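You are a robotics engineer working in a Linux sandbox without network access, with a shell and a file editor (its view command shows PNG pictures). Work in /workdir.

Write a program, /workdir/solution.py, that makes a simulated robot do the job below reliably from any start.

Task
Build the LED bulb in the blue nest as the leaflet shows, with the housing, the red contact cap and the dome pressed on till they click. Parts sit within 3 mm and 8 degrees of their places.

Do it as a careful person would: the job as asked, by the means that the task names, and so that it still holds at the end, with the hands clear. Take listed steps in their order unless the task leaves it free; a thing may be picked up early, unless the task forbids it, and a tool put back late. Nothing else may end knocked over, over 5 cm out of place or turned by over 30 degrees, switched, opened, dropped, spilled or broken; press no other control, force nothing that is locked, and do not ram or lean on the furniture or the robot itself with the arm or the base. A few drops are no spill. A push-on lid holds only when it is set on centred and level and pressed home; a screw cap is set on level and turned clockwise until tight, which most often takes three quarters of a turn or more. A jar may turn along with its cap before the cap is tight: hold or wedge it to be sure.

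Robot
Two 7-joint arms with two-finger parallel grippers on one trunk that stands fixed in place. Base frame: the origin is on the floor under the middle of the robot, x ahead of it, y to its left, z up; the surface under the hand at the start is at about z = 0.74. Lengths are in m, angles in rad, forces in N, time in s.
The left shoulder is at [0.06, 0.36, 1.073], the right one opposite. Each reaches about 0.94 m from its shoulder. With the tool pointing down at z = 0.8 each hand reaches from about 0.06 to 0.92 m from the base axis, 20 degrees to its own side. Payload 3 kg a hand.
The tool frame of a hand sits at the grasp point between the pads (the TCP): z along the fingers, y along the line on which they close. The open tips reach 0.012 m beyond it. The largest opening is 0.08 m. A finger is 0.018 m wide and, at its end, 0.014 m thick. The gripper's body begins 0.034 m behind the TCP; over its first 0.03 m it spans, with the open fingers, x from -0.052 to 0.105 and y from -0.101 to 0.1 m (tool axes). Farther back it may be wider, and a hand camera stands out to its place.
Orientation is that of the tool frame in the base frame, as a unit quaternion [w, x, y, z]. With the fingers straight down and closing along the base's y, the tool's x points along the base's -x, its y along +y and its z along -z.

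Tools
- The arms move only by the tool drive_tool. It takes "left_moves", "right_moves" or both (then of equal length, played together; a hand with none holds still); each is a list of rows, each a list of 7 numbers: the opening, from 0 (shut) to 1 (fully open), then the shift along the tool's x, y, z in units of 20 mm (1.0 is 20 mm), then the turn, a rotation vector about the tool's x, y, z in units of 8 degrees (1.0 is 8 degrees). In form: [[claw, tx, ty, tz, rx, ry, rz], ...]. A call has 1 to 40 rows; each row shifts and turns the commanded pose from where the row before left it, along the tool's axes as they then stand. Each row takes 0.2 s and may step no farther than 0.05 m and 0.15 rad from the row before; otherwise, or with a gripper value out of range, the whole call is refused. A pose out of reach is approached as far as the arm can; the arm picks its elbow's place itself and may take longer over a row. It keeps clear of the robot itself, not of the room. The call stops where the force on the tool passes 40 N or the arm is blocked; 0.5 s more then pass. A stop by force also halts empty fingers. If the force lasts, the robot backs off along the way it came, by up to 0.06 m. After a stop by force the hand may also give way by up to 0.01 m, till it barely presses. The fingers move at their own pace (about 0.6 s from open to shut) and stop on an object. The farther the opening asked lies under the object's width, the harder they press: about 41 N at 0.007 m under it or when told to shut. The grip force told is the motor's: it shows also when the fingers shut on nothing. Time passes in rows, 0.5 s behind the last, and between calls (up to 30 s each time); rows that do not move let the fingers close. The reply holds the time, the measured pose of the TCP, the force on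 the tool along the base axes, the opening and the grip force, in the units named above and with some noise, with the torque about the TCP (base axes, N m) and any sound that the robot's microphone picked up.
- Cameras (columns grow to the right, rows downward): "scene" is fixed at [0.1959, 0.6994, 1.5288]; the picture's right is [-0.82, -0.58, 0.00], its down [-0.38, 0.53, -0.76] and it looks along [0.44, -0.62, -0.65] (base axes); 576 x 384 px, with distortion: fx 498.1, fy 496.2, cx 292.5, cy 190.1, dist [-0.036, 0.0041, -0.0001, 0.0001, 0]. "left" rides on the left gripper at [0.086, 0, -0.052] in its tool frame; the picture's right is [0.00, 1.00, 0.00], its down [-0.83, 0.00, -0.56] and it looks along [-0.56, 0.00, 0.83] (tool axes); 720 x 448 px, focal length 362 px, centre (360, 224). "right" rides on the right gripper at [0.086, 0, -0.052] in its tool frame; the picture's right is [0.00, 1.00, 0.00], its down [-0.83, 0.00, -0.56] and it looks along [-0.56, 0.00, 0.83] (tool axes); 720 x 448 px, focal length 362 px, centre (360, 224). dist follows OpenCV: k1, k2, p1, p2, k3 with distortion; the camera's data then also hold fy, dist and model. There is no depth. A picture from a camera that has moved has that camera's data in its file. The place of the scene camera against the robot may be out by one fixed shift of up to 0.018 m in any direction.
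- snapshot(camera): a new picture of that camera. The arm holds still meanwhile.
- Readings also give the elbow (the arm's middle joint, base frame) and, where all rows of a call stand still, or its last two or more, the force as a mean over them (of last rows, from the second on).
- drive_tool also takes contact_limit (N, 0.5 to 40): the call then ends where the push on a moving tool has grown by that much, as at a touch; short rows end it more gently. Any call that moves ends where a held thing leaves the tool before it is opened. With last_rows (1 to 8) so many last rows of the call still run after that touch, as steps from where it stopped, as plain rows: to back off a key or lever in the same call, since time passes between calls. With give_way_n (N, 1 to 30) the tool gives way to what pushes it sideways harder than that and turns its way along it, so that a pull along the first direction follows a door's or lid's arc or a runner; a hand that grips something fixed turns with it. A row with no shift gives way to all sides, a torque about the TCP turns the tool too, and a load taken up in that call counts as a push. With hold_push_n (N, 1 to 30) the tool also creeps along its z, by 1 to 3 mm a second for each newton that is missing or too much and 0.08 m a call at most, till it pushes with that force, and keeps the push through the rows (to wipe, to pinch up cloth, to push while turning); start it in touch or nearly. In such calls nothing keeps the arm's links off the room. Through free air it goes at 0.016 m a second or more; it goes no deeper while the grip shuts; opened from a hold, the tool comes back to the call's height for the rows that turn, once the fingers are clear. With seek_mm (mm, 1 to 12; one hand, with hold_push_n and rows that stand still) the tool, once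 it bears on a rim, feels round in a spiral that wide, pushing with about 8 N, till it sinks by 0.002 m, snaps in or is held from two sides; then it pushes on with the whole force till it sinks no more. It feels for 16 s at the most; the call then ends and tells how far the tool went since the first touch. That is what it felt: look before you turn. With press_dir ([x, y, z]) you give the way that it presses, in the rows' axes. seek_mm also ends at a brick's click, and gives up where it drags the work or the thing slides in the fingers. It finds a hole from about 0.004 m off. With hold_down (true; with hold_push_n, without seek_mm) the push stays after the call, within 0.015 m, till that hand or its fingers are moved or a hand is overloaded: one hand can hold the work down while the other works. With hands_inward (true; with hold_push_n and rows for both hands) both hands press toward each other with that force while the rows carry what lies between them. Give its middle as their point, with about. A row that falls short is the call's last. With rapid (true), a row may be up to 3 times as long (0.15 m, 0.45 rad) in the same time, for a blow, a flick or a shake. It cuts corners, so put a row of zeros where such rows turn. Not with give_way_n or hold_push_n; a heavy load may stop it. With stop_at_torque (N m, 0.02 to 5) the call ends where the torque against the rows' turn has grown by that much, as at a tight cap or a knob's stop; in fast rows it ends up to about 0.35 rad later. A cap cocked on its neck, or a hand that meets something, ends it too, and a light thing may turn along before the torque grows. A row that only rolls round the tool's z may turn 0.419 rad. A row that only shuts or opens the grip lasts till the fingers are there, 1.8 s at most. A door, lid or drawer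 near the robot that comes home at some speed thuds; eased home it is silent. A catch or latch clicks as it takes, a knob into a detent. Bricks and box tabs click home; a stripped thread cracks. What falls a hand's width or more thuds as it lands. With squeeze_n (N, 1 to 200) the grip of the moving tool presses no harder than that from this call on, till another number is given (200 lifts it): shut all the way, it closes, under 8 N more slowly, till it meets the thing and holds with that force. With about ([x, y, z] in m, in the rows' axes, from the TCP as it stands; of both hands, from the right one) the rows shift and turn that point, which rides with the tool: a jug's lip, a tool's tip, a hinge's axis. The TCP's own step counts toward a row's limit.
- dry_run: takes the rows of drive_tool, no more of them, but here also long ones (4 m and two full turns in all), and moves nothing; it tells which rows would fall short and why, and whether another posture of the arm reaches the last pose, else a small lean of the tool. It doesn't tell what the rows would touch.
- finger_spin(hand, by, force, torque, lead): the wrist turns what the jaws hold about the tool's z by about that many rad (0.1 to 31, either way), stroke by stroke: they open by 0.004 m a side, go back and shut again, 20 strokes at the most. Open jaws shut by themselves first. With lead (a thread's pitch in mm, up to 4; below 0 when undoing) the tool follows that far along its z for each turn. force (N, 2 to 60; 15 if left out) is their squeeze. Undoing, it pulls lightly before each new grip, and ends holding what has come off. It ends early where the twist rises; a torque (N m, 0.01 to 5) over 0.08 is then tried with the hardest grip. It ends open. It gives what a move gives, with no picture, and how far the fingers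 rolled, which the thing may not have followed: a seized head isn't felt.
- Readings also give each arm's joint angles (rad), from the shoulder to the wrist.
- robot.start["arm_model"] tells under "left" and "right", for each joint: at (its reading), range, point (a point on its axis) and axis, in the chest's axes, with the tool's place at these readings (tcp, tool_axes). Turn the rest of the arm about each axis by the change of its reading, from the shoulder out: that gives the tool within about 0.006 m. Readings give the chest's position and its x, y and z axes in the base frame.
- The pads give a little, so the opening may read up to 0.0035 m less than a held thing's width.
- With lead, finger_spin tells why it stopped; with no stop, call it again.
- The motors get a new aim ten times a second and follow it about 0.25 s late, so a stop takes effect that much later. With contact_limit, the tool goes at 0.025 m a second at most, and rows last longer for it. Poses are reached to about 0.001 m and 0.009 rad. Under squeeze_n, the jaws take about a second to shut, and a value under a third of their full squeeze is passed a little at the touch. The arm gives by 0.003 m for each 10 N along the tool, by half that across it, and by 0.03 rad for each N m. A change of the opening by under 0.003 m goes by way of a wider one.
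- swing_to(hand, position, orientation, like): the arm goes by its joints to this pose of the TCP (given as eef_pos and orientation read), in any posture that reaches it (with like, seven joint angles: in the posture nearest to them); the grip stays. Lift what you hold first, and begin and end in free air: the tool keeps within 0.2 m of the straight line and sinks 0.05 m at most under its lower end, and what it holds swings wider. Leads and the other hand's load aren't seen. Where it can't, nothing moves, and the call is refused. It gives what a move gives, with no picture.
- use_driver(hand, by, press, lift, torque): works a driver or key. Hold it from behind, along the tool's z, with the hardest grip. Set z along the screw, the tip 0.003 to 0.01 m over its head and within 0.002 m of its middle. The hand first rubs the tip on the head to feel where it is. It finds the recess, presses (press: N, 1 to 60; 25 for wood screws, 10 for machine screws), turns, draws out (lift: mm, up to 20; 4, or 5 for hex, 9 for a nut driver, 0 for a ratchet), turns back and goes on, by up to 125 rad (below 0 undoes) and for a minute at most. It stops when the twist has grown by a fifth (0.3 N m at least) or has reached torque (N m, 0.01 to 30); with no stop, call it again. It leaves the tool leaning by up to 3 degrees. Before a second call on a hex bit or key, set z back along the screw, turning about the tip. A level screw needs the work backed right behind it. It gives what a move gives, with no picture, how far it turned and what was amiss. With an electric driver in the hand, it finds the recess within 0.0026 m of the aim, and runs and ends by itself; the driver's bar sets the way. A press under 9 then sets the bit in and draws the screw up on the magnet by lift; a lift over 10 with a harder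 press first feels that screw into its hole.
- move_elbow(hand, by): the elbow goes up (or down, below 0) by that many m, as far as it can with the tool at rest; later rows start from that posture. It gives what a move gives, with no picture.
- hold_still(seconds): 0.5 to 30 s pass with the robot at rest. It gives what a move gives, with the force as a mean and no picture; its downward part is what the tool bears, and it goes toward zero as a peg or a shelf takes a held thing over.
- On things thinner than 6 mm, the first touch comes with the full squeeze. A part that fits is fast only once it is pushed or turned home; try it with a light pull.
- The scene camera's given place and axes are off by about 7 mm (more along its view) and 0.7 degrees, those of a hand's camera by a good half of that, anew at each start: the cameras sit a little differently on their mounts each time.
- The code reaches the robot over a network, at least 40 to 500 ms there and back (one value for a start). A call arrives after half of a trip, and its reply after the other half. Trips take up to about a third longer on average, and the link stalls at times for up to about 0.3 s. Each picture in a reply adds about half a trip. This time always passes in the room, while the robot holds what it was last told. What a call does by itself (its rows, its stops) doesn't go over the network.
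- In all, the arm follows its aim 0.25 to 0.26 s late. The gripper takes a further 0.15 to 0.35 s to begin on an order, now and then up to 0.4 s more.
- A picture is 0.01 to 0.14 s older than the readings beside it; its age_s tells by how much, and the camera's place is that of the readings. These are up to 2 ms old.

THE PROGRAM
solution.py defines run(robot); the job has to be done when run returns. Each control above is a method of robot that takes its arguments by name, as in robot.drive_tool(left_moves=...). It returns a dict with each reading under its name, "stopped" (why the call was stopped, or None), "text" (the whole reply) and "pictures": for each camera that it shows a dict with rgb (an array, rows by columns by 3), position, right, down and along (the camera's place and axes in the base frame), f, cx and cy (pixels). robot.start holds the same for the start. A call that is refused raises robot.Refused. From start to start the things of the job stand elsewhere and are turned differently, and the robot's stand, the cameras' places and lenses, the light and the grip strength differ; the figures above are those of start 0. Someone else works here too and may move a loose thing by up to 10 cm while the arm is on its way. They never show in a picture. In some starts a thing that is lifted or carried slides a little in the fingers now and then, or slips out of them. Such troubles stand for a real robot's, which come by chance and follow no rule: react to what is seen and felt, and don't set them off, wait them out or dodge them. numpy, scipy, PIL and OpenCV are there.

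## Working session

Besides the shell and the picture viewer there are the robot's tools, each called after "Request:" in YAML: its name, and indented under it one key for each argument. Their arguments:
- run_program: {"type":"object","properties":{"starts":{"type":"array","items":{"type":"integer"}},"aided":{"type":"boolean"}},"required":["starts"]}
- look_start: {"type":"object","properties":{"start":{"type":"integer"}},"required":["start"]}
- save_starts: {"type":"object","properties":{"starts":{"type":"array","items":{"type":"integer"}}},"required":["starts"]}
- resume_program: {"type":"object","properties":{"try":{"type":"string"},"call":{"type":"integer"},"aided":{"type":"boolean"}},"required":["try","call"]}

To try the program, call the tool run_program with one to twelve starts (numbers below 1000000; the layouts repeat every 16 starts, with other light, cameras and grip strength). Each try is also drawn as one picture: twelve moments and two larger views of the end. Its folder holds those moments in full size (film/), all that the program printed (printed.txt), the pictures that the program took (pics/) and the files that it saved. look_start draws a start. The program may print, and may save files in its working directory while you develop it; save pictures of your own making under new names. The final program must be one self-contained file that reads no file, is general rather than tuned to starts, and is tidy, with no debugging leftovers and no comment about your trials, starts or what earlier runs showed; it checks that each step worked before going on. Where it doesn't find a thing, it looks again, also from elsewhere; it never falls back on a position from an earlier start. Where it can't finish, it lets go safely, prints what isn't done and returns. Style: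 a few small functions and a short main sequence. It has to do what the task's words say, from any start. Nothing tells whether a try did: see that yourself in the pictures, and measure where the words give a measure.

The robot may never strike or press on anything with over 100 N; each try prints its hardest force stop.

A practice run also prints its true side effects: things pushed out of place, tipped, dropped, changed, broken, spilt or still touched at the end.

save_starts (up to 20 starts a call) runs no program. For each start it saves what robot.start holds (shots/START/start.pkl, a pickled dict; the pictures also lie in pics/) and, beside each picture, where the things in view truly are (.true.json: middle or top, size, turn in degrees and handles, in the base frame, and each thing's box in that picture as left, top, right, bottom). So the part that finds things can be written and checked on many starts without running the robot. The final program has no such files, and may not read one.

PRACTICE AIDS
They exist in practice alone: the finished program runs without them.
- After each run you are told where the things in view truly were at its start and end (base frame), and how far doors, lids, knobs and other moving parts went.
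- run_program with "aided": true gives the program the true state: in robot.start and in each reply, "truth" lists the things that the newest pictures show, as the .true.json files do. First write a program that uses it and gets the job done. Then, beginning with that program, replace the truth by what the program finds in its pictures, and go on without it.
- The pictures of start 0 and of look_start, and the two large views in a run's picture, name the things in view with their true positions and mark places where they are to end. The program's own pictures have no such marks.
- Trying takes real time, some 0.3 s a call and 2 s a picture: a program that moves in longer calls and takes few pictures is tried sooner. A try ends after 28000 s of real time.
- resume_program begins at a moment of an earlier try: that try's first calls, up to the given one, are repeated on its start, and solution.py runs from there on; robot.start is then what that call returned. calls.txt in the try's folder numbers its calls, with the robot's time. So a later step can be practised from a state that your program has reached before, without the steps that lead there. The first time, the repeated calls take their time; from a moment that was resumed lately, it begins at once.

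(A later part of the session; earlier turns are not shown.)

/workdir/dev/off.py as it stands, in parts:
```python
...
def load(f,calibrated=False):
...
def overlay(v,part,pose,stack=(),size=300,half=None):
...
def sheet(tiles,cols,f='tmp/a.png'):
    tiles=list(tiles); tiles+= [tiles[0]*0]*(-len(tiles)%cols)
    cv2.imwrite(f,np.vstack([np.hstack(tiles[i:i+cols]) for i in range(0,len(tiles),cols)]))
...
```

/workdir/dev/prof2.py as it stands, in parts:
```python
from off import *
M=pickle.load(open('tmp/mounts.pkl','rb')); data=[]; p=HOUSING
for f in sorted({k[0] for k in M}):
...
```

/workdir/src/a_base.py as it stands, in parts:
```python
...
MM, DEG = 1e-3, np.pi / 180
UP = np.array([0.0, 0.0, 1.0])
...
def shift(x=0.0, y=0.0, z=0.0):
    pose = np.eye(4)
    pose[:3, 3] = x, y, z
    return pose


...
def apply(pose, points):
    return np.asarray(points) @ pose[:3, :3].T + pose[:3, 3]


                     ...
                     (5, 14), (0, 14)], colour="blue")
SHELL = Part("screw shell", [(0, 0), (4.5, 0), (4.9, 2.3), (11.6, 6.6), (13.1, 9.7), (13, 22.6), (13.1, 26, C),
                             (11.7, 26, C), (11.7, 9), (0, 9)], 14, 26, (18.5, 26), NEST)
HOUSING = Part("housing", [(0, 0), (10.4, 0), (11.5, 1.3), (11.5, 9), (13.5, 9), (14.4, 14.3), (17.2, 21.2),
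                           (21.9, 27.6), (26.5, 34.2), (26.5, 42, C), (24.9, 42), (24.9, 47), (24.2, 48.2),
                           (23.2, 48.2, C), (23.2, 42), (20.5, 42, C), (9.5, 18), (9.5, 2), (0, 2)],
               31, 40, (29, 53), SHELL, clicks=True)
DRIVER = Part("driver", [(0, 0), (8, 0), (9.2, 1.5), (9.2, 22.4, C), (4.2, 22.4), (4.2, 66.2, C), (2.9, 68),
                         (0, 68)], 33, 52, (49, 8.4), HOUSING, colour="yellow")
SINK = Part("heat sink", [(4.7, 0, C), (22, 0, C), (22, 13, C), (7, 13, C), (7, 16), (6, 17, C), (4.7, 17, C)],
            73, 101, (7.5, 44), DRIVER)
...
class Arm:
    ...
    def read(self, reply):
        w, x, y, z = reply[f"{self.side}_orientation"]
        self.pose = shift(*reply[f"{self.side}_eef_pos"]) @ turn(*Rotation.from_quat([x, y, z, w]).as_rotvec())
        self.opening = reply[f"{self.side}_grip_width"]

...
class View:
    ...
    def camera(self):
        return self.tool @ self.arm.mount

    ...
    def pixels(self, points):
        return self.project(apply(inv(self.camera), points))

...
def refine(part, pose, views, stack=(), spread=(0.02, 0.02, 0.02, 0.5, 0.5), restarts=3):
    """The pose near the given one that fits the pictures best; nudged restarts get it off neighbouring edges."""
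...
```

```bash
cd /workdir; python - <<'E'
s=open('src/a_base.py').read()
s=s.replace('''(21.9, 27.6), (26.5, 34.2), (26.5, 42, C), (24.9, 42), (24.9, 47), (24.2, 48.2),
                           (23.2, 48.2, C), (23.2, 42), (20.5, 42, C), (9.5, 18), (9.5, 2), (0, 2)],''','''(21.9, 27.6), (26.6, 34.2), (26.6, 42.2, C), (24.9, 42.2), (24.9, 47), (24.3, 48.2),
                           (22.9, 48.2, C), (22.9, 42.2), (19, 42.2, C), (9.5, 18), (9.5, 2), (0, 2)],''')
s=s.replace("(11.6, 6.6), (13.1, 9.7)","(12, 7.2), (13.1, 9.7)")
s=s.replace("[(4.7, 0, C), (22, 0, C), (22, 13, C), (7, 13, C), (7, 16), (6, 17, C), (4.7, 17, C)]","[(4.7, 0, C), (21.2, 0), (22, 0.9, C), (22.1, 13, C), (7, 13, C), (7, 15.6), (5.8, 17), (4.7, 17, C)]")
open('src/a_base.py','w').write(s)
E
cat > dev/t3.py <<'E'
from off import *
m=pickle.load(open('shots/1/start.pkl','rb'))['arm_model']['left']
np.set_printoptions(precision=3)
for k,v in m.items():
    if isinstance(v,list) and isinstance(v[0],dict):
        for j in v: print(j)
    else: print(k,v)
M=pickle.load(open('tmp/mounts.pkl','rb')); tiles=[]
for f in sorted({k[0] for k in M}):
  arms,V=load(f); T={t['name']:t for v in V[:8] for t in v.truth}
  for side,A in arms.items(): A.mount,nest=M[f,side]
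  for v in V:
    if v.tag=='driver':
        q=refine(DRIVER,shift(*T['driver']['centre'][:2],.74),[v],spread=(.001,.001,.0002,.003,.003)); t=overlay(v,DRIVER,q,size=400)
        c=v.pixels(apply(q,UP*.034)); half=1.35*.034*v.focal/norm(q[:3,3]-v.camera[:3,3])
        for h in range(20,70,10):
            p=200-(v.pixels(apply(q,UP*h*MM))-c)*200/half; cv2.putText(t,'- %d'%h,(300,int(p[1])+4),0,.5,(0,0,0))
        tiles.append(t)
sheet(tiles[:4],4)
E
python dev/t3.py
```

```text
at [0.14451, 0.09913, 0.08029, 1.9162, -0.00873, 1.12661, 0.22811]
range [[-2.86234, 2.86234], [-1.72788, 1.72788], [-2.86234, 2.86234], [0.10472, 3.03687], [-2.86234, 2.86234], [-0.57596, 3.12414], [-3.64774, 2.07694]]
point [[0.06, 0.36, 0.0], [0.06, 0.36, 0.0], [0.091, 0.3555, 0.3144], [0.171, 0.3372, 0.3063], [0.5434, 0.2514, 0.2158], [0.5434, 0.2514, 0.2158], [0.6291, 0.2315, 0.1088]]
axis [[0.0, 0.0, -1.0], [0.1439, 0.9896, 0.0], [-0.098, 0.0143, -0.9951], [0.2225, 0.9749, -0.0079], [-0.8795, 0.2042, 0.4298], [0.2261, 0.9741, 0.0], [0.0, 0.0, 1.0]]
slides [False, False, False, False, False, False, False]
tcp [0.6291, 0.2315, 0.0088]
tool_axes [[-1.0, 0.0001, 0.0], [0.0001, 1.0, 0.0], [0.0, 0.0, -1.0]]
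```

View /workdir/tmp/a.png

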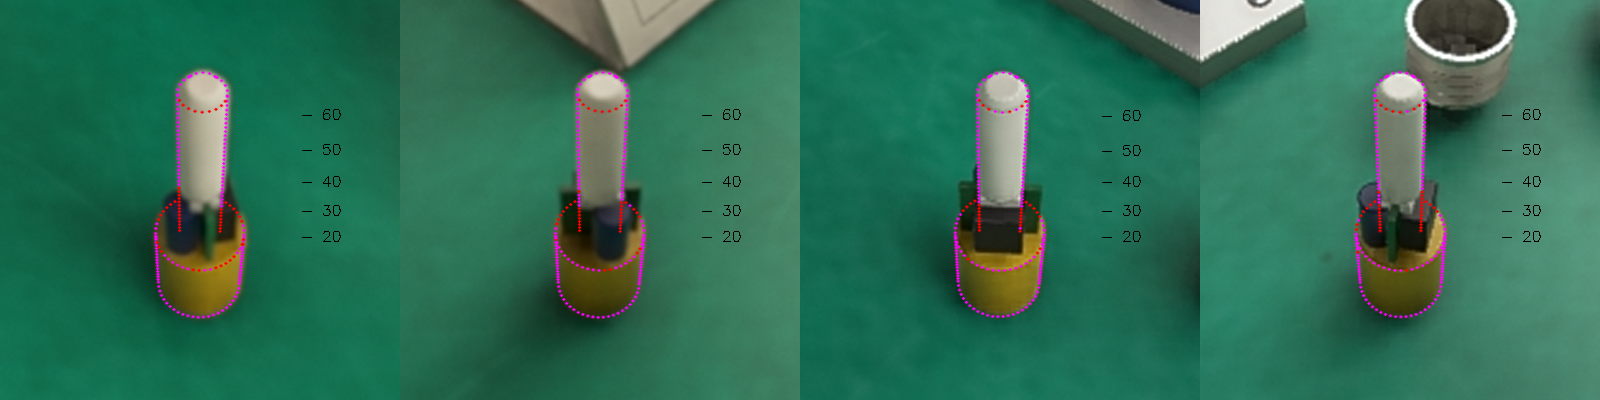

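```bash
cd /workdir; sed -i 's/(4.2, 66.2, C), (2.9, 68)/(4.2, 66.2), (2.9, 68)/' src/a_base.py; grep -v "press\|seek\|open\|lifted" runs/007_start2/printed.txt | cut -c1-170 | head -64; head -34 runs/005_start2/printed.txt
```

```text
shell at [ 0.9 -0.7 -0.2] F [-0.2  0.2 -0.2] w 45.8 0.0 None 
shut [ 0.9 -0.6 -0.2] F [-1.1  0.3 -0.2] w 25.4 29.2 None 
 hover [  0.9   0.6 785.3] F [ 0.4  0.  -0.6] w 25.4 29.1 None 
 hover [  0.5  -0.4 783.6] F [0.1 0.  0.5] w 25.4 29.0 None 
 hover [  0.   -0.4 780.5] F [ 0.3 -0.5 -0.4] w 25.4 29.0 None 
 hover [ -0.4   0.5 777.8] F [ 0.3 -0.2 -0.1] w 25.4 28.8 None 
 down [ -0.4  -0.1 754. ] F [0.2 1.1 0.1] w 25.4 29.5 stopped in row 27 (left hand): the force on the tool changed by as much as was asked; the commanded pose now lies on
housing at [-0.1  0.3  0. ] F [-0.2  0.  -0.3] w 72.5 0.1 None 
shut [-0.   0.4  0.2] F [ 0.  -0.2  0.8] w 51.8 28.9 None 
 hover [ -1.   -0.8 790.7] F [ 0.  -0.1  0.6] w 51.8 28.7 None 
 hover [  1.2   0.6 787.2] F [-0.4  0.2  0.3] w 51.8 28.9 None 
 hover [ -0.5   0.1 786.1] F [-0.2  0.3 -0.6] w 51.8 28.9 None 
 hover [ -0.8   0.5 782.7] F [ 0.1  0.7 -0.3] w 51.8 28.8 None 
 down [ -0.2   0.6 770.7] F [ 0.4 -0.2  1. ] w 51.8 28.7 stopped in row 15 (left hand): the force on the tool changed by as much as was asked; the commanded pose now lies
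driver at [-0.7 -1.3  0.4] F [ 0.5 -0.3 -0.2] w 38.5 0.1 None 
shut [-0.7 -1.2  0.4] F [ 0.1  1.1 -0.9] w 7.9 29.3 None 
 hover [  0.7   0.2 832.2] F [-0.9  0.7  0.1] w 7.9 28.5 None 
 hover [ -0.1  -0.4 831.1] F [-0.5  0.6  0.6] w 7.9 28.7 None 
 hover [ -0.3  -0.3 827.5] F [0.4 0.5 0.6] w 7.9 28.6 None 
 hover [ -0.2  -0.2 825.2] F [ 0.4  0.2 -0.2] w 7.9 29.2 None 
 down [  0.6   0.5 784.8] F [-0.1  0.2  0.6] w 7.9 28.7 None 
 down [  0.3  -0.7 773. ] F [-1.   0.1  0.9] w 7.9 29.4 stopped in row 17 (left hand): the force on the tool changed by as much as was asked; the commanded pose now lies 
sink at [ 0.7 -0.3 -0.6] F [-0.6  0.  -1.2] w 64.1 0.1 None 
shut [ 0.6  0.1 -0.6] F [ 0.1 -0.2 -0.4] w 43.4 29.4 None 
 hover [ -0.3  -0.5 858.1] F [-0.1  0.9 -0.1] w 43.4 28.4 None 
 hover [ -0.5  -0.5 850.9] F [ 0.5  0.5 -1. ] w 43.4 29.1 None 
 hover [ -0.4  -0.5 850.1] F [-0.7 -0.1 -0.5] w 43.4 28.8 None 
 hover [  0.3  -0.2 846.6] F [ 0.6 -0.1 -0.8] w 43.4 28.6 None 
 down [  1.    0.  813.3] F [ 0.5 -0.5  0.9] w 43.4 28.9 stopped in row 39 (right hand): the force on the tool changed by as much as was asked; the commanded pose now lie
board at [ 0.8  0.2 -0.5] F [0.9 0.1 0.5] w 40.2 0.1 None 
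shut [ 0.6  0.3 -0.8] F [ 0.7  0.1 -0.4] w 19.2 28.3 None 
 hover [ -0.6   1.1 857. ] F [-0.1 -0.6  0.9] w 19.2 28.7 None 
 hover [ -0.3  -2.6 853.1] F [ 0.7 -0.7 -0.2] w 19.2 29.0 None 
 hover [ -0.6   0.7 849.9] F [-0.6 -0.4  0.9] w 19.2 28.9 None 
 hover [  0.3  -0.9 846.9] F [ 0.5  0.5 -0.5] w 19.2 29.0 None 
 down [  0.9   0.  826.1] F [ 0.7 -0.6  1.1] w 19.2 29.6 stopped in row 27 (right hand): the force on the tool changed by as much as was asked; the commanded pose now lie
cap at [1.5 0.5 0.9] F [ 0.3  0.  -0.1] w 38.4 0.1 None 
shut [1.4 0.4 0.9] F [-0.1 -0.5  0.3] w 16.8 28.8 None 
 hover [ -1.4   1.4 856.2] F [ 0.  -0.4 -0.2] w 16.8 28.8 None 
 hover [ -0.3  -0.7 853.9] F [-0.8  0.3 -0.1] w 16.8 29.2 None 
 hover [  0.4  -0.7 849.1] F [ 1.  -0.1  0.3] w 16.8 28.7 None 
 hover [  0.    0.3 848.1] F [-0.3 -0.4 -0.4] w 16.8 28.8 None 
 down [  0.2  -0.3 834.7] F [ 0.1  0.5 -0.1] w 16.8 29.2 stopped in row 18 (right hand): the force on the tool changed by as much as was asked; the commanded pose now lie
dome at [-0.4 -0.4 -0.6] F [ 0.6 -0.7  0.5] w 75.1 0.0 None 
shut [-0.3 -0.3 -0.5] F [ 0.4 -1.5 -0.3] w 54.1 28.7 None 
 hover [ -1.6  -0.1 856.6] F [-0.3  0.1 -0.2] w 54.1 29.2 None 
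 hover [  0.1  -0.5 855.3] F [-0.5 -0.4  1. ] w 54.1 28.6 None 
 hover [  0.6   0.5 852.5] F [-1.1  0.8  0.7] w 54.1 28.7 None 
 hover [  0.5   0.5 850. ] F [ 0.   0.8 -0.1] w 54.1 29.2 None 
 down [  0.9   1.2 823.2] F [0.6 1.  2.2] w 54.1 29.0 stopped in row 32 (right hand): the force on the tool changed by as much as was asked; the commanded pose now lies o
go [-1.3 -1.2 -0.5] [0.11 0.   0.  ] 2.3
still [-1.5 -0.9 -0.4] [0. 0. 0.] 3.5
hold [-1.5 -0.9 -0.4] [0. 0. 0.] 5.2
again [ 0.7 -0.1  1. ] [0. 0. 0.] 6.0
again [ 0.   1.  -0.4] [0. 0. 0.] 6.9
again [0.8 0.1 0.1] [0. 0. 0.] 7.7
x-0.3 [-0.4 -0.4 -0.4] [0. 0. 0.] 8.6
x-0.3 [-0.9  0.6  0. ] [0. 0. 0.] 9.4
x-0.3 [-0.9  0.5  0. ] [0. 0. 0.] 10.3
x-0.3 [-0.9  0.5  0. ] [0. 0. 0.] 11.1
y+0.3 [-0.9  0.5  0. ] [0. 0. 0.] 12.0
y+0.3 [-0.9  0.5  0. ] [0. 0. 0.] 12.8
y+0.3 [ 0.   0.6 -0.1] [0. 0. 0.] 13.7
z-4 [-0.3  1.7 -4.4] [0. 0. 0.] 14.7
z-4 [-0.4  2.1 -8.3] [0. 0. 0.] 15.8
z-4 [ -0.5   1.7 -11.6] [0. 0. 0.] 16.8
go [-1.1  1.9  0.7] [-0.23 -0.11 -0.11] 18.7
still [-0.8  1.7  0.7] [0. 0. 0.] 19.9
hold [-0.8  1.7  0.7] [0. 0. 0.] 21.6
again [0.1 0.  0. ] [0. 0. 0.] 22.4
again [ 0.4 -1.1 -1.1] [0. 0. 0.] 23.2
again [-0.2  0.   0.7] [0. 0. 0.] 24.1
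x-0.3 [-0.7 -0.5  0.8] [0. 0. 0.] 24.9
x-0.3 [-0.7 -0.4  0.9] [0. 0. 0.] 25.8
x-0.3 [-0.7 -0.4  0.9] [0. 0. 0.] 26.6
x-0.3 [-0.7 -0.4  0.9] [0. 0. 0.] 27.5
y+0.3 [-0.8 -0.3  0. ] [0. 0. 0.] 28.3
y+0.3 [-0.9 -0.3  0. ] [0. 0. 0.] 29.2
y+0.3 [-0.3  0.9 -0.2] [0. 0. 0.] 30.0
z-4 [-1.3  0.3 -4.3] [0. 0. 0.] 31.1
z-4 [-0.9 -0.1 -8.5] [0. 0. 0.] 32.1
z-4 [ -0.8   0.  -11.6] [0. 0. 0.] 33.2
nestNone [-0.9  1.2  0. ] [0. 0. 0.] 37.1
nestNone [ 2.4  -2.36  0.  ] [ 0.    0.   -0.05] 41.0
```

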